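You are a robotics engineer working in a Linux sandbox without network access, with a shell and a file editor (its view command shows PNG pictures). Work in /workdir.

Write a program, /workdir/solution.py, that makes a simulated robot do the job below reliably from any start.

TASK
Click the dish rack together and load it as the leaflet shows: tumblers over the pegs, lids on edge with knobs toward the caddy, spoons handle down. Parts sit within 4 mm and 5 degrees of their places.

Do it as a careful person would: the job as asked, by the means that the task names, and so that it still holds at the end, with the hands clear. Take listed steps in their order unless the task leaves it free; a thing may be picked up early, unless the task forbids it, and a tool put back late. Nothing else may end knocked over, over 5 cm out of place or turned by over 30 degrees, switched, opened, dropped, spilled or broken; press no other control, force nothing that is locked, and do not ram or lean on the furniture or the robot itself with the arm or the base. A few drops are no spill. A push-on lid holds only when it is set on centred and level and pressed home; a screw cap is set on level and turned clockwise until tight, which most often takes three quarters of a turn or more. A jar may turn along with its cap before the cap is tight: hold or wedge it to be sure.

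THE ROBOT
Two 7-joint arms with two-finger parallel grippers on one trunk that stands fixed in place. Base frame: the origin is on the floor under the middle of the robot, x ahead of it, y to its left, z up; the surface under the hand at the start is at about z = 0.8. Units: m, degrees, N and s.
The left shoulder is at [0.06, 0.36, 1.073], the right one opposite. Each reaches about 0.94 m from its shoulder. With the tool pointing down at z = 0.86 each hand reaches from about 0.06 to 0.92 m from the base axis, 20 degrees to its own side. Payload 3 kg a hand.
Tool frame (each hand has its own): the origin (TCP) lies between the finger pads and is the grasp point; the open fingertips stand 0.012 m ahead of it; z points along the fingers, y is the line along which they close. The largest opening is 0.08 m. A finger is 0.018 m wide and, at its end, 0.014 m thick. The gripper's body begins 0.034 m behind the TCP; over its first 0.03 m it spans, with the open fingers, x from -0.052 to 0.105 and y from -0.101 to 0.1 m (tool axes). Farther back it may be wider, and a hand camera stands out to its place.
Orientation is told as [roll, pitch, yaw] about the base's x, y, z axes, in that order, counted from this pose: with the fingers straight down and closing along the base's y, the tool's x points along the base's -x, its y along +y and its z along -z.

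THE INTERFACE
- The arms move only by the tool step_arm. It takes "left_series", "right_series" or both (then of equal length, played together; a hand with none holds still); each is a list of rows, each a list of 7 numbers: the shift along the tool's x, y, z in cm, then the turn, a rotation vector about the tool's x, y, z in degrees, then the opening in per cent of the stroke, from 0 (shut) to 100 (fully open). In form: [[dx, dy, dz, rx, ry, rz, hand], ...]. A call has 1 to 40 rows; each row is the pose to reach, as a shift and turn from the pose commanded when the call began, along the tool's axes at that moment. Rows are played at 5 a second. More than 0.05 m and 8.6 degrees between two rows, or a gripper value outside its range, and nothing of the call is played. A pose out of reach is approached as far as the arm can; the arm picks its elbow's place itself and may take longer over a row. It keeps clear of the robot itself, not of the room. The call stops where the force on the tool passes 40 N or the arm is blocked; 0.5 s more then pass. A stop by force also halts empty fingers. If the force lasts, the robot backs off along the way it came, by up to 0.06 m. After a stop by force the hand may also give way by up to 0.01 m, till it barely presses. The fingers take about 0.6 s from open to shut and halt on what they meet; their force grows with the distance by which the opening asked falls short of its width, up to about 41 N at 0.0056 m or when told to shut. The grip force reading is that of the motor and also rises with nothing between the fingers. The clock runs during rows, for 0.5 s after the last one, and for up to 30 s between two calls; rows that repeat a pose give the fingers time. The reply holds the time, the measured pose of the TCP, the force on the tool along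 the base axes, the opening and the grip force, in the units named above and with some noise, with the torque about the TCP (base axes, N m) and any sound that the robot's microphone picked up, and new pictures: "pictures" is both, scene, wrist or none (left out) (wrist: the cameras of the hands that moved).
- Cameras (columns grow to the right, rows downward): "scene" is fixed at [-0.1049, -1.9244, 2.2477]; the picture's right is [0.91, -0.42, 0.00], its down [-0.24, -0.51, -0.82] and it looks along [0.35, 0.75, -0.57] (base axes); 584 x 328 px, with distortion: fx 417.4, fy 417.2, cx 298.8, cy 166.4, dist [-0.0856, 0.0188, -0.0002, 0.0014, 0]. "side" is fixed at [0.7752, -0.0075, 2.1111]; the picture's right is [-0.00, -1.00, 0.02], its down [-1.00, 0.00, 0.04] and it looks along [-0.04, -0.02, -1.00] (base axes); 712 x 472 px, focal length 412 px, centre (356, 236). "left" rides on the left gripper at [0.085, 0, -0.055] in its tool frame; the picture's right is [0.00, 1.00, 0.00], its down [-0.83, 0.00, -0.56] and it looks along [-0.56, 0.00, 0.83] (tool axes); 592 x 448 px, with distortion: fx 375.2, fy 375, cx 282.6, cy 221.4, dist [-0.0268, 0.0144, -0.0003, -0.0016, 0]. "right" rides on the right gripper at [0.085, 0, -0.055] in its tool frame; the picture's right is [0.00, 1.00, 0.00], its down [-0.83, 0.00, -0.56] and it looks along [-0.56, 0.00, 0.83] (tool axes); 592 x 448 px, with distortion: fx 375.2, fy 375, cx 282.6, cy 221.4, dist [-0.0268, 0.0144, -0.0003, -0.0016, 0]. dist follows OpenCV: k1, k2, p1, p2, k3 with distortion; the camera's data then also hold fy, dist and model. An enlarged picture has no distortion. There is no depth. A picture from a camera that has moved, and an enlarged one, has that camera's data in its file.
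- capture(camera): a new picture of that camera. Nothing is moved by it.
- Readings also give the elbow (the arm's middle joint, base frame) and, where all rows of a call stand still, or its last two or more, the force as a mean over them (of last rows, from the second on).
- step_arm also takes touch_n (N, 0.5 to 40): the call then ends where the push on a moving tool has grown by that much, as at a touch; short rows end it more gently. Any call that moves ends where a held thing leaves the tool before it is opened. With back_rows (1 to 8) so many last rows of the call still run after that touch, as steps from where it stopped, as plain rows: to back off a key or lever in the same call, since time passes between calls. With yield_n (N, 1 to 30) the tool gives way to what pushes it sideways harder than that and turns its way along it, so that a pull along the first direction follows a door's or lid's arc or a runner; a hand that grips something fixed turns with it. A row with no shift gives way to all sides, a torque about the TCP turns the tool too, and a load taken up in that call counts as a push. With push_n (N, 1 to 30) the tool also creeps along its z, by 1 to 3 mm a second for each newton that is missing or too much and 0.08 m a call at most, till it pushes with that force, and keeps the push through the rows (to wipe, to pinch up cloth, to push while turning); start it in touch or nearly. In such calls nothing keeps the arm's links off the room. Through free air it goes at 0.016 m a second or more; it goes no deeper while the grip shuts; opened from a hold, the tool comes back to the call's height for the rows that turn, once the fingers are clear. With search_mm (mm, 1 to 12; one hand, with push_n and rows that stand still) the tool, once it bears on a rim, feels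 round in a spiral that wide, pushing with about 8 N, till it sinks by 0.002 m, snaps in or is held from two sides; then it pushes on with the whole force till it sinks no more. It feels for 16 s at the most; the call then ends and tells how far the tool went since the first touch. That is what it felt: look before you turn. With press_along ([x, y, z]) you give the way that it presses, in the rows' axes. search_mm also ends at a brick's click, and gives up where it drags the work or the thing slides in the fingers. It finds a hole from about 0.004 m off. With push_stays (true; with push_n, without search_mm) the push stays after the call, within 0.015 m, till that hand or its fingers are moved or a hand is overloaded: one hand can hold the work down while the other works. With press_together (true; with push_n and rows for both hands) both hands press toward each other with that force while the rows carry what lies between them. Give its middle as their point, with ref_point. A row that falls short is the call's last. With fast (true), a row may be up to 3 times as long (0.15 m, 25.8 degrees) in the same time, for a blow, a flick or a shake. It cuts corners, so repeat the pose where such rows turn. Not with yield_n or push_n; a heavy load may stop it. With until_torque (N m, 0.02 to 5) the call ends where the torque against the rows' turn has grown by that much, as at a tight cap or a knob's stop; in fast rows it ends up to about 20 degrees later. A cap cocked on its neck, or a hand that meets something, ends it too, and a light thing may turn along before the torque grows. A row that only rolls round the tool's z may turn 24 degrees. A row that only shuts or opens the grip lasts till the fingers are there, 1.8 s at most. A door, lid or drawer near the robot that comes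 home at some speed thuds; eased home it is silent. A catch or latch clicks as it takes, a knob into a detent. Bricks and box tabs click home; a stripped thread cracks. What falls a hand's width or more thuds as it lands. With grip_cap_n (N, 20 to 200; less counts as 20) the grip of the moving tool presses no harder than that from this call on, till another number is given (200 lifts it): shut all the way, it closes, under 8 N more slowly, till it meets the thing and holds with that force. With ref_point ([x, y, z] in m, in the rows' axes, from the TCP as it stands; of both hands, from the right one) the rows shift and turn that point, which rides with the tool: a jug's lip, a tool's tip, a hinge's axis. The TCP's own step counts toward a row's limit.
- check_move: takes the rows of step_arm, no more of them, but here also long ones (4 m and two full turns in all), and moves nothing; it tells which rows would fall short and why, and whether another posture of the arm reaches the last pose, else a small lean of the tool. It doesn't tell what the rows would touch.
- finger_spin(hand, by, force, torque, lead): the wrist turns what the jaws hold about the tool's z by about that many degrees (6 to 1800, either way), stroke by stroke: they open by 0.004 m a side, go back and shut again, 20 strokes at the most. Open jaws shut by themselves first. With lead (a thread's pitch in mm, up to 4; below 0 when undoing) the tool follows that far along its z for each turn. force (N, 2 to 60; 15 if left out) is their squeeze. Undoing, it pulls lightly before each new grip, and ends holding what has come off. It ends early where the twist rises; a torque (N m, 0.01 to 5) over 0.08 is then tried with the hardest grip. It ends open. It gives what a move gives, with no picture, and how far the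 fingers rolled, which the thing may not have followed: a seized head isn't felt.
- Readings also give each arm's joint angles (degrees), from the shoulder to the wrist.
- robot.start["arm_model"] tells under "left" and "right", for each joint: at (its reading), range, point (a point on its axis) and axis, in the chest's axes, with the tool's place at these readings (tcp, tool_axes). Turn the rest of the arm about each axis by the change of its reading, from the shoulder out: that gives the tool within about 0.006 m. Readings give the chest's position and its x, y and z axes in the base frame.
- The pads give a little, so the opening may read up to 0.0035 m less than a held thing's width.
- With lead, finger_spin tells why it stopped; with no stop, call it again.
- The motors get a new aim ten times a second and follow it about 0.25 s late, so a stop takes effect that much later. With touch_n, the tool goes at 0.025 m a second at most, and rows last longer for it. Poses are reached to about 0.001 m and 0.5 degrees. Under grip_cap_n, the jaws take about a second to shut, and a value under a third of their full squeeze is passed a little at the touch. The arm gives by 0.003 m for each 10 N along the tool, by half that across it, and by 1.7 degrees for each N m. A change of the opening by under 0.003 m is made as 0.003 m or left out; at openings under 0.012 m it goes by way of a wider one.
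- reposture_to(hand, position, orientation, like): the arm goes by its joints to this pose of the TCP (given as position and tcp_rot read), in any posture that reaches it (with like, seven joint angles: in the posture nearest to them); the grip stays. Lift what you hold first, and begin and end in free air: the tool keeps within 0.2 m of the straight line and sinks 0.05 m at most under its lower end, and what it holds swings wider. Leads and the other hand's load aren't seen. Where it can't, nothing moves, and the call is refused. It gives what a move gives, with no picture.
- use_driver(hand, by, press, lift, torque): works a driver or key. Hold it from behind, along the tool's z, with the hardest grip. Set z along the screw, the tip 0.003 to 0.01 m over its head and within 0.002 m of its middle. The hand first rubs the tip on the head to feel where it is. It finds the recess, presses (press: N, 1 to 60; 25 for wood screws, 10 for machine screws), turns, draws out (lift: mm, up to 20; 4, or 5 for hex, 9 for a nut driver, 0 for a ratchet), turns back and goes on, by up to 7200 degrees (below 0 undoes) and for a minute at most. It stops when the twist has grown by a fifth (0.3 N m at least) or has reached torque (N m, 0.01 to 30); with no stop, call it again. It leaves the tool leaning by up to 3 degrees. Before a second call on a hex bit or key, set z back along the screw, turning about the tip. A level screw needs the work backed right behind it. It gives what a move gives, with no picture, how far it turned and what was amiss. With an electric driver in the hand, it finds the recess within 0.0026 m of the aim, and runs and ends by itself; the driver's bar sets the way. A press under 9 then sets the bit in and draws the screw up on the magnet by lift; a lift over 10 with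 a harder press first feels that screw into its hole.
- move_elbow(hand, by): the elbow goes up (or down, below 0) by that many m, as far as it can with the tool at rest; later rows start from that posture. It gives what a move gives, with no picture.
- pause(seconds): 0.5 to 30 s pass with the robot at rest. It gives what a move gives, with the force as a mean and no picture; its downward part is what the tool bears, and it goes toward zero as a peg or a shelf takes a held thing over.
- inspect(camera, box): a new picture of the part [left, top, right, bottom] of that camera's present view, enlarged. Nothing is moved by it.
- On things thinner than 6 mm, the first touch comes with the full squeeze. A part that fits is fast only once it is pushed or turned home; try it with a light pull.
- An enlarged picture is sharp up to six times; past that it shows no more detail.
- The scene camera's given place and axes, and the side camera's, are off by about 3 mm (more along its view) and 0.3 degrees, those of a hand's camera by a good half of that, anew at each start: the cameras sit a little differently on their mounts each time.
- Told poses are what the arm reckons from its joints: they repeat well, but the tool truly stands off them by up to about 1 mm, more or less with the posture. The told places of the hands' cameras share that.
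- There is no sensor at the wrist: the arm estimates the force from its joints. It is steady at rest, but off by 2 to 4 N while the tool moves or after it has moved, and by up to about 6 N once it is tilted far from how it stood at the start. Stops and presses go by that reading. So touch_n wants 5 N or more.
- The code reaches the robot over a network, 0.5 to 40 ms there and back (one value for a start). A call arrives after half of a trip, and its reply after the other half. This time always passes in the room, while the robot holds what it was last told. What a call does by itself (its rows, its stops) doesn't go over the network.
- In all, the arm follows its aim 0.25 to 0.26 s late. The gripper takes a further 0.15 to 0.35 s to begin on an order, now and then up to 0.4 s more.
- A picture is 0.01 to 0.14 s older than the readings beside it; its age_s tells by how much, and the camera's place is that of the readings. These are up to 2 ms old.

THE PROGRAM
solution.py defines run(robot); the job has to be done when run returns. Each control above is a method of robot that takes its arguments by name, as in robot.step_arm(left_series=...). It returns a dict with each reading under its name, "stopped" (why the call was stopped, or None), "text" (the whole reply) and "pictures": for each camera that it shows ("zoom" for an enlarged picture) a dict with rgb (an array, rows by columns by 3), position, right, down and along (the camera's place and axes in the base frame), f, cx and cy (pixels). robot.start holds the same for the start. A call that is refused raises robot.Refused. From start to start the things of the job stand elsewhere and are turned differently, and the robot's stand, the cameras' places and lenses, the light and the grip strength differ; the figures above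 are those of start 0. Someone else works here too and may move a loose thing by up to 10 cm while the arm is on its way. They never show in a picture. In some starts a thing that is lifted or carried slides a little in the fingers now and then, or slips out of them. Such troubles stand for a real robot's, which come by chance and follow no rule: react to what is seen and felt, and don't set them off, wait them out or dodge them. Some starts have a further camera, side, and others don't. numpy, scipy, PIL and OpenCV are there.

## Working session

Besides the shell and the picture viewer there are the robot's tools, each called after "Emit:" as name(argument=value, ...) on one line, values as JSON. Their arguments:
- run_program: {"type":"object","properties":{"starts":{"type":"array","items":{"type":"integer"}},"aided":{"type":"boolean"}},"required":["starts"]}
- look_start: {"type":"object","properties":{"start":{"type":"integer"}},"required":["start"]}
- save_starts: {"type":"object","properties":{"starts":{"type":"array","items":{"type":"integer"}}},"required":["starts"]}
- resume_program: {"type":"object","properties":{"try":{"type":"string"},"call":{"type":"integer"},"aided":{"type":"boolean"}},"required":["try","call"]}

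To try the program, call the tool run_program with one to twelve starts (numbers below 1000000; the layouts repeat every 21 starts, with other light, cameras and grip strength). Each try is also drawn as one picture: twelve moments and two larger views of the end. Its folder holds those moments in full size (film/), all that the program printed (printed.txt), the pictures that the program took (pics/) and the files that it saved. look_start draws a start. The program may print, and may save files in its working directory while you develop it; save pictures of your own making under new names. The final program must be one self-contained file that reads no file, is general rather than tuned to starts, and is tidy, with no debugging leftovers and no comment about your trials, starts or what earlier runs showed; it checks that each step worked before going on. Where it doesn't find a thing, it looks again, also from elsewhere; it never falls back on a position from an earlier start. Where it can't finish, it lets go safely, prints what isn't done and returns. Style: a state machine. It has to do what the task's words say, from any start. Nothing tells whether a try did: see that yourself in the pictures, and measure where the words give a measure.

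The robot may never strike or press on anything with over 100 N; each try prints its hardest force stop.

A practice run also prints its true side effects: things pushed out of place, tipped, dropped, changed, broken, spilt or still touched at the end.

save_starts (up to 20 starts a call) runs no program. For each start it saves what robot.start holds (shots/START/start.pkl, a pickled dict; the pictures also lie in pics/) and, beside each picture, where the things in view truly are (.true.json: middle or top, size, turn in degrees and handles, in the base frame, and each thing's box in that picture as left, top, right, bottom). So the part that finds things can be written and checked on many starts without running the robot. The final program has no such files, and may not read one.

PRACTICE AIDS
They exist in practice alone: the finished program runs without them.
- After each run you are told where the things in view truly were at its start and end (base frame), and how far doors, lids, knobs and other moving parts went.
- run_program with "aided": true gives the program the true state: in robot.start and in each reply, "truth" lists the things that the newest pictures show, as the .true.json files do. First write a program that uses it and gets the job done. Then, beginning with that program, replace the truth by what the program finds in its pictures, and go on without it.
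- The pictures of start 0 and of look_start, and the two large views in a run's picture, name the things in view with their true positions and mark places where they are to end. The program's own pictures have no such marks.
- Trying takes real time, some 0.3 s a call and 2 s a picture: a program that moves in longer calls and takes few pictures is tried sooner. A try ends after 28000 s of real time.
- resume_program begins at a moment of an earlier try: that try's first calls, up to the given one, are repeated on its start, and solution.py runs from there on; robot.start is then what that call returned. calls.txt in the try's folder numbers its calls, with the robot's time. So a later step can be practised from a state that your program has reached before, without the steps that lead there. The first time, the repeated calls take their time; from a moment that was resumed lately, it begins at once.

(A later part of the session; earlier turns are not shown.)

Emit:
run_program(starts=[342,344,345,349], aided=true)

```text
start 342: the program ran to its end; ended at 1197 s after 764 calls; force stops 0; side effects: none; picture: runs/064_start342/film.png
truly, at the start (base frame, m): rack base middle [0.884, -0.117, 0.829], turned 109.0 degrees; small tumbler middle [0.457, -0.474, 0.844], turned -91.0 degrees; small tumbler middle [0.455, -0.579, 0.844], turned -91.0 degrees; small tumbler middle [0.453, -0.684, 0.844], turned -91.0 degrees; small tumbler middle [0.552, -0.476, 0.844], turned -91.0 degrees; small tumbler middle [0.55, -0.581, 0.844], turned -91.0 degrees; small tumbler middle [0.548, -0.686, 0.844], turned -91.0 degrees; rack basket middle [0.906, 0.239, 0.837], turned 75.0 degrees; large washed lid middle [0.846, -0.497, 0.823], turned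 -91.0 degrees; large washed lid middle [0.856, -0.677, 0.823], turned 84.0 degrees; small washed lid middle [0.676, -0.499, 0.823], turned -91.0 degrees; small washed lid middle [0.656, -0.692, 0.823], turned -94.0 degrees; spoon caddy middle [0.527, 0.317, 0.842], turned 164.0 degrees; red-handled spoon middle [0.538, -0.071, 0.805], turned 94.0 degrees; red-handled spoon middle [0.547, -0.143, 0.805], turned 85.0 degrees; red-handled spoon middle [0.509, -0.21, 0.805], turned 89.0 degrees
truly, at the end (base frame, m): rack base middle [0.76, -0.109, 0.829], turned 0.0 degrees; small tumbler middle [0.809, -0.109, 0.854], turned 11.0 degrees; small tumbler middle [0.714, -0.008, 0.854], turned -76.0 degrees; small tumbler middle [0.713, -0.208, 0.854], turned 26.0 degrees; small tumbler middle [0.808, -0.009, 0.854], turned -151.0 degrees; small tumbler middle [0.808, -0.208, 0.854], turned -15.0 degrees; small tumbler middle [0.712, -0.108, 0.854], turned -61.0 degrees; rack basket middle [0.761, -0.108, 0.979], turned 180.0 degrees; large washed lid middle [0.761, 0.017, 1.04], turned 180.0 degrees; large washed lid middle [0.761, -0.055, 1.039], turned -3.0 degrees; small washed lid middle [0.761, -0.124, 1.022], turned 173.0 degrees; small washed lid middle [0.76, -0.193, 1.023], turned 167.0 degrees; spoon caddy middle [0.76, -0.264, 1.003], turned -180.0 degrees; red-handled spoon middle [0.68, -0.263, 1.045], turned 180.0 degrees; red-handled spoon middle [0.838, -0.272, 1.045], turned -180.0 degrees; red-handled spoon middle [0.759, -0.264, 1.045], turned 180.0 degrees
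survey 1 missing []
REVIEW l1 3.2/1.2/1.2 l2 3.6/2.9/2.9 l3 2.3/3.9/3.9 l4 1.8/0.9/0.9 | true 91 93 94 91
#462 spoon 1 r0/8 askew [10.1 6.3 6.7]
#490 spoon 1 r11/8 [837.5 -270.7 1045.3] [839.6 -261.8 965.0]
#490 spoon 1 r11/8 IN PLACE [3.4 0.5 2.1]
#517 spoon 2 r0/7 askew [10.7 10.5 10.5]
#547 spoon 2 r11/9 [805.8 -271.0 1043.8] [799.2 -262.7 965.5]
#547 spoon 2 r11/9 IN PLACE [2.2 0.9 1.2]
#574 spoon 3 r0/7 askew [8.6 6.8 6.8]
#603 spoon 3 r11/7 [757.4 -271.0 1044.1] [759.7 -263.3 965.3]
#603 spoon 3 r11/7 IN PLACE [2.3 0.6 0.7]
#630 spoon 4 r0/6 askew [7.8 5.8 5.8]
#659 spoon 4 r0/4 [717.8 -256.0 1044.8] [719.1 -263.9 965.2]
#659 spoon 4 r0/4 IN PLACE [1.1 0.2 0.7]
#686 spoon 5 r0/7 askew [9.4 6.3 6.5]
#715 spoon 5 r11/6 [677.5 -272.1 1045.4] [677.8 -263.3 965.9]
#715 spoon 5 r11/6 IN PLACE [0.7 0.7 1.2]
REVIEW l1 3.8/1.2/1.2 l2 3.7/3.2/3.2 l3 2.5/3.8/3.8 l4 2.2/0.2/0.2 s1 10.0/7.6/7.8 s2 3.4/0.1/0.5 s3 2.6/0.4/0.5 s4 1.7/0.5/0.5 s5 2.0/0.7/0.9 | true 91 93 94 91 7 0 0
END 761 17 1040 91; 761 -55 1039 93; 761 -124 1022 94; 760 -193 1023 91; 838 -272 1045 7; 759 -264 1045 0; 680 -263 1045 0;
Not done: spoon 1 (in, but askew)
calls 762 sim 1197.4 real 1638

start 344: the program ran to its end; ended at 1387 s after 898 calls; force stops 0; side effects: none; picture: runs/064_start344/film.png
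truly, at the start (base frame, m): rack base middle [0.725, -0.098, 0.829], turned -180.0 degrees; small tumbler middle [0.466, -0.378, 0.844], turned -92.0 degrees; small tumbler middle [0.463, -0.483, 0.844], turned -92.0 degrees; small tumbler middle [0.46, -0.588, 0.844], turned -92.0 degrees; small tumbler middle [0.561, -0.381, 0.844], turned -92.0 degrees; small tumbler middle [0.558, -0.486, 0.844], turned -92.0 degrees; small tumbler middle [0.555, -0.591, 0.844], turned -92.0 degrees; rack basket middle [0.814, 0.363, 0.837], turned 162.0 degrees; large washed lid middle [0.855, -0.404, 0.823], turned -92.0 degrees; large washed lid middle [0.85, -0.589, 0.823], turned -92.0 degrees; small washed lid middle [0.697, -0.371, 0.823], turned -7.0 degrees; small washed lid middle [0.68, -0.569, 0.823], turned -92.0 degrees; spoon caddy middle [0.565, 0.466, 0.842], turned -66.0 degrees; red-handled spoon middle [0.509, 0.036, 0.805], turned 82.0 degrees; red-handled spoon middle [0.509, -0.032, 0.805], turned 94.0 degrees; red-handled spoon middle [0.504, -0.105, 0.805], turned 93.0 degrees
truly, at the end (base frame, m): rack base middle [0.761, -0.09, 0.829], turned -180.0 degrees; small tumbler middle [0.809, -0.089, 0.854], turned -1.0 degrees; small tumbler middle [0.713, 0.01, 0.854], turned -106.0 degrees; small tumbler middle [0.714, -0.191, 0.854], turned 13.0 degrees; small tumbler middle [0.809, 0.011, 0.854], turned -151.0 degrees; small tumbler middle [0.81, -0.189, 0.854], turned -16.0 degrees; small tumbler middle [0.714, -0.089, 0.854], turned -76.0 degrees; rack basket middle [0.76, -0.091, 0.979], turned -180.0 degrees; large washed lid middle [0.76, 0.033, 1.04], turned -180.0 degrees; large washed lid middle [0.76, -0.038, 1.039], turned 178.0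 degrees; small washed lid middle [0.76, -0.106, 1.023], turned 178.0 degrees; small washed lid middle [0.76, -0.176, 1.022], turned 171.0 degrees; spoon caddy middle [0.76, -0.245, 1.003], turned -180.0 degrees; red-handled spoon middle [0.678, -0.244, 1.045], turned -180.0 degrees; red-handled spoon middle [0.719, -0.245, 1.045], turned -180.0 degrees; red-handled spoon middle [0.761, -0.245, 1.045], turned -180.0 degrees
survey 1 missing []
#198 tumbler 4 approach: the tumbler is no longer where it was
survey 2 missing []
#339 lid 1 r1/3 askew [7.6 9.9 9.9]
#364 lid 1 l4/3 [759.9 32.0 1036.9] [759.4 57.0 1039.5]
#364 lid 1 l4/3 IN PLACE [2.3 1.3 1.3]
#417 lid 3 r1/5 askew [2.1 5.5 5.5]
#444 lid 3 r3/5 [759.8 -105.2 1022.5] [760.0 -85.5 1022.2]
#444 lid 3 r3/5 IN PLACE [1.9 2.7 2.7]
REVIEW l1 2.5/1.4/1.4 l2 3.6/4.1/4.1 l3 1.2/1.5/1.5 l4 1.3/3.0/3.0 | true 92 94 92 44 93
#554 spoon 1 r0/8 askew [8.7 5.4 5.4]
#582 spoon 1 r0/6 [838.9 -236.8 1043.4] [838.6 -245.9 965.7]
#582 spoon 1 r0/6 IN PLACE [0.6 0.6 0.7]
#639 spoon 3 r0/7 askew [10.2 7.3 7.3]
#668 spoon 3 r11/7 [766.0 -253.3 1044.0] [759.2 -245.5 966.4]
#668 spoon 3 r11/7 IN PLACE [0.8 0.2 1.0]
#695 spoon 4 r0/7 askew [8.1 5.9 5.9]
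#725 spoon 4 r0/5 [719.3 -252.5 1044.6] [720.8 -245.1 967.1]
#725 spoon 4 r0/5 IN PLACE [2.3 0.8 0.9]
#752 spoon 5 r0/7 askew [8.5 5.8 5.9]
#781 spoon 5 r0/5 [680.1 -236.3 1045.1] [678.9 -245.2 967.6]
#781 spoon 5 r0/5 IN PLACE [1.3 1.2 1.2]
REVIEW l1 2.7/1.7/1.7 l2 4.0/4.5/4.5 l3 1.2/1.8/1.8 l4 2.2/3.2/3.2 s1 0.7/0.8/1.2 s2 8.4/7.0/7.0 s3 0.4/0.5/0.5 s4 8.8/6.3/6.3 s5 2.9/0.7/1.0 | true 92 94 92 44 93 0 6 0
#823 spoon 2 r0/5 [800.2 -235.9 1043.6] [799.3 -244.6 965.8]
#823 spoon 2 r0/5 IN PLACE [0.7 0.4 0.4]
#848 spoon 4 r0/5 [717.7 -235.3 1044.3] [718.5 -244.3 967.2]
#848 spoon 4 r0/5 IN PLACE [2.0 0.7 0.9]
REVIEW l1 3.1/1.6/1.6 l2 4.3/4.6/4.6 l3 1.7/1.6/1.6 l4 2.6/2.9/2.9 s1 0.8/0.8/1.5 s2 0.9/0.1/0.3 s3 0.3/0.2/0.4 s4 1.7/0.3/0.6 s5 2.5/0.8/1.4 | true 92 94 92 44 93 0 0 0
END 760 33 1040 92; 760 -38 1039 94; 760 -106 1023 92; 721 -371 995 44; 760 -176 1022 93; 761 -245 1045 0; 719 -245 1045 0; 678 -244 1045 0;
The rack is clicked together and loaded.
calls 895 sim 1387.5 real 1915

start 345: the program ran to its end; ended at 1165 s after 755 calls; force stops 0; side effects: none; picture: runs/064_start345/film.png
truly, at the start (base frame, m): rack base middle [0.801, -0.079, 0.829], turned 174.0 degrees; small tumbler middle [0.472, -0.402, 0.844], turned -88.0 degrees; small tumbler middle [0.474, -0.507, 0.844], turned -88.0 degrees; small tumbler middle [0.477, -0.612, 0.844], turned -88.0 degrees; small tumbler middle [0.566, -0.4, 0.844], turned -88.0 degrees; small tumbler middle [0.569, -0.505, 0.844], turned -88.0 degrees; small tumbler middle [0.572, -0.61, 0.844], turned -88.0 degrees; rack basket middle [0.89, 0.345, 0.837], turned -179.0 degrees; large washed lid middle [0.862, -0.407, 0.823], turned -88.0 degrees; large washed lid middle [0.869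, -0.666, 0.823], turned -179.0 degrees; small washed lid middle [0.692, -0.381, 0.823], turned -178.0 degrees; small washed lid middle [0.696, -0.581, 0.823], turned -88.0 degrees; spoon caddy middle [0.593, 0.481, 0.842], turned -138.0 degrees; red-handled spoon middle [0.562, 0.023, 0.805], turned 82.0 degrees; red-handled spoon middle [0.52, -0.039, 0.805], turned 88.0 degrees; red-handled spoon middle [0.491, -0.099, 0.805], turned 86.0 degrees
truly, at the end (base frame, m): rack base middle [0.771, -0.09, 0.829], turned 176.0 degrees; small tumbler middle [0.73, 0.016, 0.854], turned -79.0 degrees; small tumbler middle [0.715, -0.187, 0.854], turned 28.0 degrees; small tumbler middle [0.826, 0.007, 0.854], turned -169.0 degrees; small tumbler middle [0.811, -0.192, 0.854], turned -19.0 degrees; small tumbler middle [0.724, -0.087, 0.854], turned -80.0 degrees; rack basket middle [0.771, -0.091, 0.979], turned 176.0 degrees; large washed lid middle [0.779, 0.033, 1.04], turned 176.0 degrees; large washed lid middle [0.774, -0.038, 1.039], turned 179.0 degrees; small washed lid middle [0.77, -0.106, 1.023], turned -8.0 degrees; small washed lid middle [0.765, -0.176, 1.023], turned 175.0 degrees; spoon caddy middle [0.762, -0.247, 1.003], turned 176.0 degrees; red-handled spoon middle [0.682, -0.24, 1.045], turned 176.0 degrees; red-handled spoon middle [0.724, -0.244, 1.045], turned 176.0 degrees; red-handled spoon middle [0.762, -0.247, 1.045], turned 177.0 degrees; red-handled spoon middle [0.802, -0.248, 1.045], turned 176.0 degrees
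survey 1 missing []
#292 lid 1 r1/3 askew [7.7 9.9 9.9]
#317 lid 1 l4/3 [780.7 30.4 1036.4] [782.3 55.5 1038.9]
#317 lid 1 l4/3 IN PLACE [2.4 1.3 1.3]
#365 lid 3 r1/5 askew [2.9 6.6 6.6]
#392 lid 3 r3/5 [770.5 -106.4 1021.5] [772.4 -86.6 1022.4]
#392 lid 3 r3/5 IN PLACE [1.2 4.4 4.4]
REVIEW l1 3.7/2.3/2.3 l2 3.4/3.0/3.0 l3 1.4/0.8/0.8 l4 1.2/0.2/0.2 | true 92 93 91 90
#533 spoon 2 r0/7 askew [7.5 4.8 4.8]
#562 spoon 2 r0/5 [802.9 -242.0 1045.5] [802.0 -249.6 967.5]
#562 spoon 2 r0/5 IN PLACE [0.9 0.2 0.3]
#617 spoon 4 r0/7 askew [8.8 7.5 7.5]
#648 spoon 4 r11/7 [722.1 -253.5 1045.1] [724.0 -244.9 967.7]
#648 spoon 4 r11/7 IN PLACE [0.7 0.3 0.9]
#675 spoon 5 r0/7 askew [7.8 5.8 5.9]
#705 spoon 5 r0/4 [683.7 -234.4 1045.4] [682.6 -242.2 967.5]
#705 spoon 5 r0/4 IN PLACE [0.8 0.9 1.1]
REVIEW l1 3.8/2.5/2.5 l2 3.4/3.2/3.2 l3 1.3/0.8/0.8 l4 0.9/0.2/0.2 s1 2.0/0.5/0.5 s2 0.8/0.6/0.6 s3 1.1/0.3/0.6 s4 1.2/0.4/1.0 s5 2.4/0.4/1.3 | true 92 93 91 90 0 0 0
END 779 33 1040 92; 774 -38 1039 93; 770 -106 1023 91; 765 -176 1023 90; 762 -247 1045 0; 724 -244 1045 0; 682 -240 1045 0; 802 -248 1045 0;
The rack is clicked together and loaded.
calls 750 sim 1164.7 real 1653

start 349: the program ran to its end; ended at 1238 s after 807 calls; force stops 0; side effects: none; picture: runs/064_start349/film.png
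truly, at the start (base frame, m): rack base middle [0.756, -0.013, 0.829], turned 6.0 degrees; small tumbler middle [0.453, -0.325, 0.844], turned -88.0 degrees; small tumbler middle [0.456, -0.43, 0.844], turned -88.0 degrees; small tumbler middle [0.459, -0.535, 0.844], turned -88.0 degrees; small tumbler middle [0.548, -0.322, 0.844], turned -88.0 degrees; small tumbler middle [0.551, -0.427, 0.844], turned -88.0 degrees; small tumbler middle [0.554, -0.532, 0.844], turned -88.0 degrees; rack basket middle [0.924, 0.425, 0.837], turned -44.0 degrees; large washed lid middle [0.843, -0.327, 0.823], turned -88.0 degrees; large washed lid middle [0.868, -0.585, 0.823], turned 180.0 degrees; small washed lid middle [0.673, -0.338, 0.823], turned -88.0 degrees; small washed lid middle [0.679, -0.503, 0.823], turned -88.0 degrees; spoon caddy middle [0.424, 0.364, 0.842], turned 93.0 degrees; red-handled spoon middle [0.522, 0.148, 0.805], turned 90.0 degrees; red-handled spoon middle [0.505, 0.091, 0.805], turned 83.0 degrees; red-handled spoon middle [0.495, 0.024, 0.805], turned 94.0 degrees
truly, at the end (base frame, m): rack base middle [0.761, -0.031, 0.829], turned 0.0 degrees; small tumbler middle [0.81, -0.032, 0.854], turned -33.0 degrees; small tumbler middle [0.713, 0.068, 0.854], turned -2.0 degrees; small tumbler middle [0.713, -0.131, 0.854], turned 18.0 degrees; small tumbler middle [0.81, 0.07, 0.854], turned -163.0 degrees; small tumbler middle [0.809, -0.13, 0.854], turned -13.0 degrees; small tumbler middle [0.714, -0.03, 0.854], turned 17.0 degrees; rack basket middle [0.761, -0.03, 0.979], turned -180.0 degrees; large washed lid middle [0.761, 0.093, 1.039], turned 180.0 degrees; large washed lid middle [0.761, 0.023, 1.039], turned -176.0 degrees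; small washed lid middle [0.761, -0.046, 1.022], turned 177.0 degrees; small washed lid middle [0.761, -0.116, 1.022], turned 161.0 degrees; spoon caddy middle [0.762, -0.186, 1.003], turned 0.0 degrees; red-handled spoon middle [0.682, -0.185, 1.045], turned 177.0 degrees; red-handled spoon middle [0.72, -0.185, 1.045], turned -180.0 degrees; red-handled spoon middle [0.761, -0.186, 1.045], turned -180.0 degrees
survey 1 missing []
#164 tumbler 3 r7/3 [2.1 -3.2 0.3] 0.1 REJECTED
#190 tumbler 3 r7/3 [811.1 -132.6 854.7] [808.9 -129.3 811.0]
REVIEW l1 3.8/3.1/3.1 l2 3.5/2.8/2.8 l3 2.6/4.1/4.1 l4 2.7/3.6/3.6 | true 93 93 94 94
#477 spoon 1 r0/7 askew [7.1 4.8 4.9]
#503 spoon 1 r0/6 [840.9 -176.1 1044.1] [842.0 -183.7 965.7]
#503 spoon 1 r0/6 IN PLACE [7.3 5.4 5.4]
#528 spoon 1 r0/6 [839.6 -176.2 1044.2] [841.6 -183.7 965.6]
#528 spoon 1 r0/6 IN PLACE [2.3 0.6 0.7]
#554 spoon 2 r0/8 askew [7.1 4.8 4.8]
#582 spoon 2 r0/5 [800.5 -176.8 1044.0] [801.6 -184.3 965.6]
#582 spoon 2 r0/5 IN PLACE [7.4 4.8 4.8]
#607 spoon 2 r0/5 [801.1 -176.1 1044.2] [801.8 -184.1 965.9]
#607 spoon 2 r0/5 IN PLACE [2.3 0.0 0.5]
#689 spoon 5 r0/8 askew [7.6 6.0 6.0]
#717 spoon 5 r0/5 [682.7 -176.7 1044.0] [681.6 -184.8 966.3]
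#717 spoon 5 r0/5 IN PLACE [1.0 0.4 0.7]
REVIEW l1 3.7/3.2/3.2 l2 3.4/2.8/2.8 l3 2.5/4.3/4.3 l4 2.7/3.6/3.6 s1 6.2/5.3/5.4 s2 3.3/0.7/0.9 s3 2.5/0.3/0.3 s4 2.5/0.6/0.7 s5 1.3/0.5/2.9 | true 93 93 95 94 0 0 0
#756 spoon 1 r0/6 [840.0 -177.9 1042.9] [841.3 -184.2 965.3]
#756 spoon 1 r0/6 IN PLACE [7.2 5.4 5.4]
REVIEW l1 4.1/3.1/3.1 l2 3.6/2.8/2.8 l3 2.6/4.6/4.6 l4 3.0/3.6/3.6 s1 6.3/5.7/5.8 s2 3.4/0.1/0.2 s3 3.0/0.3/0.5 s4 3.0/0.7/1.0 s5 1.3/0.4/2.8 | true 93 93 95 94 0 0 0
END 761 93 1039 93; 761 23 1039 93; 761 -46 1022 95; 761 -116 1022 94; 761 -186 1045 0; 720 -185 1045 0; 682 -185 1045 0;
Not done: spoon 1 (in, but askew)
calls 800 sim 1238.4 real 1721
```

```bash
cd /workdir && awk '/^#477 spoon 1 r0\/7 \[/,/^#528 spoon 1 r0\/6 IN/' runs/064_start349/log.txt | grep -v "check spoon \[" | cut -c1-170 | head -90
```

```text
#477 spoon 1 r0/7 [517.1 -51.2 805.4] [841.0 -185.7 965.5]
STATE approach spoon 1
  #478 t=681.8 l repo p=[0.3716, 0.4989, 1.2487] r=[-0.1, -10.0, 24.0] F=[1.0, -0.1, -0.5] w=0.0799
  #479 t=684.2 r repo p=[0.5297, -0.0477, 1.0454] r=[0.0, 3.7, 41.7] F=[0.9, -0.3, -1.0] w=0.0799
  #480 t=685.6 r repo p=[0.5297, -0.0472, 0.87] r=[0.0, 0.2, 16.3] F=[0.9, 0.5, 0.8] w=0.0799
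    fit@481 approach spoon [-0.2 1.1 -0.2] [-0.0 0.1 -0.3] s=0.84 n=43
  #482 t=687.2 r step p=[0.5297, -0.0467, 0.8323] r=[0.0, 0.5, 16.3] F=[2.3, 0.4, -1.3] w=0.0303
    fit@483 approach spoon [0.9 -0.8 -0.1] [-0.0 0.0 0.0] s=0.88 n=52
  #484 t=688.5 r step p=[0.5306, -0.0469, 0.8143] r=[0.0, 0.5, 15.8] F=[1.0, 1.0, -2.1] w=0.0303
STATE grasp spoon 1
  #485 t=689.6 r step p=[0.5298, -0.0476, 0.8141] r=[0.0, 0.5, 15.8] F=[1.2, 0.8, -2.1] w=0.0115
  #486 t=690.4 r step p=[0.5302, -0.0472, 0.8244] r=[-0.1, 0.5, 15.8] F=[0.2, 1.2, -1.4] w=0.0115
  #487 t=691.7 r step p=[0.5297, -0.0483, 0.9293] r=[0.0, 0.6, 15.7] F=[0.0, 1.5, -0.8] w=0.0115
STATE carry spoon 1
  #488 t=694.1 r repo p=[0.4768, -0.4074, 0.9622] r=[-9.8, 26.1, -10.0] F=[0.4, -0.6, -0.1] w=0.0115
  #489 t=697.1 r repo p=[0.8284, -0.4922, 1.0936] r=[51.2, -29.0, 2.7] F=[0.8, 3.4, -0.9] w=0.0115
  #490 t=699.3 r repo p=[0.8414, -0.1931, 1.1725] r=[9.8, -89.5, 79.8] F=[0.4, 4.7, 1.1] w=0.0115
STATE align spoon 1
  #491 t=702.6 l repo p=[0.6361, -0.1086, 1.2246] r=[0.1, -35.9, -20.0] F=[-0.6, 0.9, 2.6] w=0.0799
    fit@492 align spoon [0.3 -0.1 -0.5] [0.2 -0.3 0.3] s=0.91 n=79 | caddy [-0.5 1.9 0.6] [-0.0 0.0 -0.1] s=0.85 n=80
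  #494 t=703.8 r step p=[0.8405, -0.1974, 1.1489] r=[174.3, -87.6, -84.2] F=[1.3, 4.3, 0.7] w=0.0115
    fit@495 align spoon [0.4 0.1 -0.4] [0.0 -0.4 0.0] s=0.94 n=84 | caddy [-0.4 -0.1 0.5] [-0.0 0.0 -0.0] s=0.87 n=83
  #497 t=704.8 r step p=[0.8406, -0.1973, 1.1486] r=[173.4, -87.6, -83.3] F=[1.5, 4.2, 0.7] w=0.0115
STATE insert spoon 1
  #498 t=708.9 r step p=[0.8407, -0.1973, 1.0578] r=[173.9, -87.6, -83.8] F=[0.9, 4.2, 0.3] w=0.0115
STATE release spoon 1
  #499 t=710.1 r step p=[0.8407, -0.1973, 1.058] r=[-177.0, -88.0, -92.8] F=[1.0, 4.2, 1.0] w=0.0296
  #500 t=711.2 r step p=[0.841, -0.2516, 1.0588] r=[-177.0, -88.0, -92.9] F=[0.8, 5.7, 0.4] w=0.0296
  #501 t=712.5 r step p=[0.841, -0.2518, 1.0587] r=[-176.9, -88.0, -92.9] F=[0.9, 5.3, 0.4] w=0.0795
STATE check spoon 1
#477 spoon 1 r0/7 [-1.5 6.9 0.5] 4.8 
#477 spoon 1 r0/7 askew [7.1 4.8 4.9]
STATE choose spoon 2
#503 spoon 1 r0/6 [840.9 -176.1 1044.1] [842.0 -183.7 965.7]
STATE approach spoon 1
  #504 t=716.4 l repo p=[0.3721, 0.4983, 1.2487] r=[-0.1, -9.9, 23.8] F=[0.3, 0.8, 0.4] w=0.0799
  #505 t=717.4 r repo p=[0.8415, -0.1837, 1.1121] r=[2.4, -84.9, 87.3] F=[2.9, 5.9, -0.3] w=0.0795
    fit@506 approach spoon [-0.4 1.6 -0.0] [0.1 0.1 0.7] s=0.71 n=62
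    fit@506 approach spoon [-0.6 3.4 0.5] [1.3 0.5 1.5] s=0.83 n=72
  #507 t=719.0 r step p=[0.84, -0.1814, 1.0785] r=[5.4, -85.7, 86.1] F=[1.0, 5.5, 0.8] w=0.03
    fit@508 approach spoon [-0.8 -1.4 0.0] [-0.0 0.0 -1.1] s=0.56 n=43
    fit@508 approach spoon [-0.9 -2.2 2.6] [-1.5 0.0 -1.3] s=0.65 n=61
  #509 t=720.5 r step p=[0.8399, -0.1816, 1.058] r=[9.9, -86.1, 80.5] F=[0.2, 5.0, 0.7] w=0.03
STATE grasp spoon 1
  #510 t=721.6 r step p=[0.8399, -0.1816, 1.0582] r=[13.7, -85.7, 76.7] F=[0.8, 5.5, 0.5] w=0.0115
  #511 t=722.3 r step p=[0.8398, -0.1815, 1.062] r=[13.7, -85.6, 76.7] F=[1.6, 5.8, -0.2] w=0.0115
  #512 t=724.0 r step p=[0.843, -0.1924, 1.0617] r=[31.8, -89.5, 58.1] F=[0.5, 4.4, 0.4] w=0.0115
  #513 t=724.8 r step p=[0.8431, -0.1922, 1.0715] r=[30.5, -89.4, 59.4] F=[1.9, 5.1, -0.3] w=0.0115
  #514 t=726.1 r step p=[0.843, -0.1919, 1.1767] r=[28.5, -89.3, 61.4] F=[1.7, 5.6, 0.4] w=0.0115
STATE carry spoon 1
  #515 t=726.9 r repo p=[0.843, -0.1919, 1.1724] r=[34.0, -89.5, 55.9] F=[0.4, 5.1, 0.6] w=0.0115
STATE align spoon 1
  #516 t=729.5 l repo p=[0.638, -0.11, 1.2233] r=[-0.2, -35.8, -19.8] F=[-0.1, 0.7, 0.0] w=0.0799
    fit@517 align spoon [0.6 -0.2 -2.9] [0.1 1.6 -0.9] s=0.92 n=81 | caddy [-1.6 -0.5 0.1] [-0.1 -0.0 -0.4] s=0.83 n=78
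  #519 t=730.7 r step p=[0.8398, -0.1886, 1.1505] r=[121.6, -88.1, -31.8] F=[1.1, 5.3, 0.1] w=0.0115
    fit@520 align spoon [-0.1 -0.2 0.0] [0.1 -0.2 -0.1] s=0.90 n=75 | caddy [-0.7 0.5 0.8] [-0.0 -0.0 0.1] s=0.86 n=81
  #522 t=731.9 r step p=[0.8409, -0.1888, 1.1502] r=[120.3, -88.2, -30.0] F=[1.3, 5.6, -0.3] w=0.0115
STATE insert spoon 1
  #523 t=736.0 r step p=[0.8399, -0.1897, 1.059] r=[106.5, -88.0, -16.6] F=[1.4, 4.4, 0.9] w=0.0115
STATE release spoon 1
  #524 t=737.1 r step p=[0.8399, -0.1896, 1.059] r=[106.1, -88.1, -16.2] F=[1.3, 4.5, 1.2] w=0.0296
  #525 t=738.2 r step p=[0.8394, -0.2445, 1.0591] r=[105.1, -88.0, -15.2] F=[0.6, 6.1, 0.2] w=0.0296
  #526 t=740.0 r step p=[0.8394, -0.2447, 1.059] r=[105.0, -88.0, -15.1] F=[1.6, 5.0, 0.2] w=0.0799
STATE check spoon 1
#503 spoon 1 r0/6 [-2.4 6.8 0.6] 5.4 
#503 spoon 1 r0/6 IN PLACE [7.3 5.4 5.4]
STATE choose spoon 2
#528 spoon 1 r0/6 [839.6 -176.2 1044.2] [841.6 -183.7 965.6]
STATE approach spoon 1
  #529 t=747.3 l repo p=[0.3721, 0.4989, 1.2484] r=[-0.2, -10.0, 24.1] F=[0.6, -2.1, -0.7] w=0.0799
  #530 t=748.3 r repo p=[0.8404, -0.2303, 1.0727] r=[60.4, -88.5, 29.4] F=[0.2, 4.5, -0.2] w=0.0799
  #531 t=749.2 r repo p=[0.8403, -0.1853, 1.1115] r=[-4.0, -84.2, 93.8] F=[0.3, 4.0, -1.1] w=0.0799
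    fit@532 approach spoon [0.4 1.1 -0.2] [0.1 0.0 0.3] s=0.62 n=63
    fit@532 approach spoon [-0.7 2.0 -1.2] [1.6 1.2 0.7] s=0.86 n=77
  #533 t=750.7 r step p=[0.8382, -0.1806, 1.0777] r=[6.2, -85.8, 84.6] F=[1.4, 4.3, 0.0] w=0.0296
    fit@534 approach spoon [-0.9 -0.4 0.0] [-0.0 -0.0 -0.1] s=0.64 n=44
    fit@534 approach spoon [-0.7 -0.3 0.7] [-0.2 -0.2 -0.3] s=0.62 n=42
  #535 t=752.2 r step p=[0.8389, -0.1828, 1.0562] r=[6.3, -85.7, 84.0] F=[1.4, 4.7, 1.3] w=0.0296
STATE grasp spoon 1
  #536 t=753.3 r step p=[0.8389, -0.1828, 1.0562] r=[6.1, -85.7, 84.1] F=[1.4, 4.7, 1.4] w=0.0115
  #537 t=754.0 r step p=[0.8389, -0.1829, 1.0604] r=[6.2, -85.7, 84.1] F=[0.8, 5.3, -0.5] w=0.0115
  #538 t=755.7 r step p=[0.8424, -0.1924, 1.061] r=[33.3, -89.5, 56.5] F=[0.7, 6.3, -0.1] w=0.0115
  #539 t=756.5 r step p=[0.8425, -0.1924, 1.0707] r=[30.0, -89.4, 59.9] F=[0.1, 3.9, 0.4] w=0.0115
  #540 t=757.8 r step p=[0.8425, -0.1914, 1.1754] r=[31.1, -89.3, 58.8] F=[0.3, 5.3, -0.7] w=0.0115
STATE carry spoon 1
  #541 t=758.6 r repo p=[0.8424, -0.1918, 1.1727] r=[31.2, -89.4, 58.6] F=[1.3, 5.1, -0.1] w=0.0115
STATE align spoon 1
  #542 t=762.0 l repo p=[0.6362, -0.1073, 1.2238] r=[0.0, -35.9, -19.9] F=[0.3, -0.7, 1.0] w=0.0799
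    fit@543 align spoon [-0.9 -0.6 -1.8] [0.1 1.9 -0.4] s=0.92 n=82 | caddy [-1.2 0.0 0.5] [-0.0 -0.0 -0.2] s=0.84 n=77
  #545 t=763.2 r step p=[0.8416, -0.1902, 1.1478] r=[148.1, -88.6, -58.4] F=[2.4, 5.0, 0.2] w=0.0115
```

```bash
cd /workdir && ./mk.sh && awk 'length>120' solution.py; python -m pyflakes solution.py 2>/dev/null; python -c "import solution"; rm -rf src_v14; cp -r src src_v14; cp solution.py sol_v14.py; diff src_v13/50_job.py src/50_job.py | grep '^>' | cut -c1-125 | head -150
```

```text
> HANDS_APART, LIFT_IN_PLACE = 0.012, 0.004
>     That onward move begins aloft. A move in place rights the thing in its seat, lifts it out and sets it in anew.
>     in_place: bool = False
> def moves(arm, thing, grips, starts, ends, lift):
>     take_cost, takes = arm.visits(thing, grips, starts, lift)
> def cheapest(cell, thing, grips, goals, handicap=None, lift=None):
>     found = [move for arm in cell.arms for move in moves(arm, thing, grips, starts, ends, lift)]
>     back = None if move.aloft or move.in_place else move
>     return len(free) and first(halts(move.arm, move.thing, [move.grip], free)) or back
> REVIEW = {"left": [(-35, 35), (0, 45)], "right": [(20, 40), (60, 25)]}
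> MOST_ATTEMPTS, MOST_TOUCH_UPS, MOST_SURVEYS, MOST_TROUBLES = 7, 3, 16, 20
>         self.close_ups = []
>         self.parks = self.in_doubt = self.review_due = False
>         undone = [seat.name + " (in, but askew)" * bool(seat.thing) for seat in self.seats
>                   if not seat.thing or seat.askew]
>         cell, views = self.cell, self.tour() + self.close_ups
>         """Plan a move that straightens a thing in its seat, or brings one to the next empty seat or nearer to it."""
>         if not self.in_doubt and self.plan_touch_up():
>             return self.approach
>         if self.review_due and not (seat and seat.roomy):
>             return self.review
>         if seat.roomy and any(map(seat.takes, loose)):
>             seat.thing = first(filter(seat.takes, loose))
>             return self.choose
>         self.review_due |= seat.roomy
>             self.think_again(loose)
>         """Shut the jaws and lift the thing; one that stands askew in its seat is first set upright there."""
>         if move.in_place:
>             arm.nudge((0, 0, LIFT_IN_PLACE))
>             arm.line(raised(self.goal, LIFT_IN_PLACE) @ inv(held), pace=0.004)
>             self.match([arm.look(), arm.other.look()], thing, [seat.T @ lean @ turn for lean in seat.leans],
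>     def review(self):
>         """Measure the lids and spoons again, as later work may have shaken them."""
>         cell, basket = self.cell, self.find(BASKET)[0]
>         self.review_due = False
>         cell.go_home()
>         views = [view for arm in cell.arms for view in arm.look_round(
>             [(basket.middle + (0, 0, 0.07), 0.38, *sight, 0) for sight in REVIEW[arm.side]])]
>         if not views:
>             raise Trouble("no hand can look at the rack")
>         self.shift_rack(fit(views, [Guess([basket], RACK_SLACK)], cell.things, views[0])[0].move)
>         for seat in (seat for seat in self.seats if seat.roomy and seat.thing):
>             thing, seat.thing, self.last_seen = seat.thing, None, seat.T[:2, 3]
>             self.match(views, thing, [thing.T, *(seat.T @ lean for lean in seat.leans)], SEATED_SLACK)
>             if not seat.takes(thing):
>                 raise Trouble(f"the {thing.kind.name} has left its seat")
>             seat.thing = thing
>         return self.choose
> 
>         return self.move and self.seat.carrier and not self.parks
>     def plan_touch_up(self):
>         """Plan to straighten the first thing that stands askew and can be gripped there; tell whether there is one."""
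>         for seat in itertools.takewhile(lambda seat: seat.thing, self.seats):
>             if seat.askew and seat.touch_ups < MOST_TOUCH_UPS:
>                 grips = [*seat.kind.grips, *seat.kind.spares]
>                 goals = [seat.T @ entry for entry in seat.entries if apart(entry, pose())[1] < SQUARE[2]]
>                 if move := cheapest(self.cell, seat.thing, grips, goals, seat.handicap, LIFT_IN_PLACE):
>                     self.move, self.entry = replace(move, in_place=True), inv(seat.T) @ move.end
>                     self.parks, self.review_due = False, True
>                     seat.thing, seat.touch_ups = None, seat.touch_ups + 1
>                     return True
>         return False
> 
>     def think_again(self, loose):
>         """Where no move is found, fallen things are looked for anew, and those in roomy seats are taken to give way."""
>         for thing in (thing for thing in loose if thing.fallen):
>             self.last_seen = thing.middle[:2]
>             self.cell.things.remove(thing)
>         for seat in (seat for seat in self.seats if seat.roomy and seat.thing):
>             seat.thing.T = seat.T
> 
>         """Pictures of the table and of where a thing was lost, from above all on it and from new sides each time."""
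>         cell, seat = self.cell, self.seat
>         lost = [] if self.last_seen is None else [(*self.last_seen, ground(self.rack, self.last_seen))]
>         perhaps = [Thing(UNSEEN, pose(z=TABLE)), *([Thing(seat.kind, seat.T)] if seat.carrier else [])]
>         cell.go_home()
>         with cell.supposing(self.rack + perhaps):
>             return [view for arm in cell.arms for view in arm.look_round(
>                 [((*spot, TABLE), far, azimuth + swing, *rest) for spot, far, azimuth, *rest in SURVEY[arm.side]]
>                 + [(point, 0.4, azimuth + swing, 68, 0) for point in lost for azimuth in (-50, 50)])]
>         """Find the thing of the move anew from the hand over it and, if that leaves a doubt, from the other hand.
> 
>         If a fallen thing doesn't lie as was thought, these pictures are kept for the next search.
>         """
>         views, self.close_ups = [arm.look()], []
>             views.append(arm.other.look())
>             match = settle(views, thing, self.cell.things, slack, views[0])
>             self.close_ups = views if thing.fallen else []
>     def match(self, views, thing, poses, slack, frame=None):
>         """Fit a thing, trying these poses in turn, and with it the rack if a move is bound there."""
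>         others, tries = [other for other in self.cell.things if other is not thing], []
>         self.match(views, arm.load, [arm.T @ pose(ry=slide) @ arm.held for slide in (0, -5, 5, -10, 10)], slack, arm.T)
```

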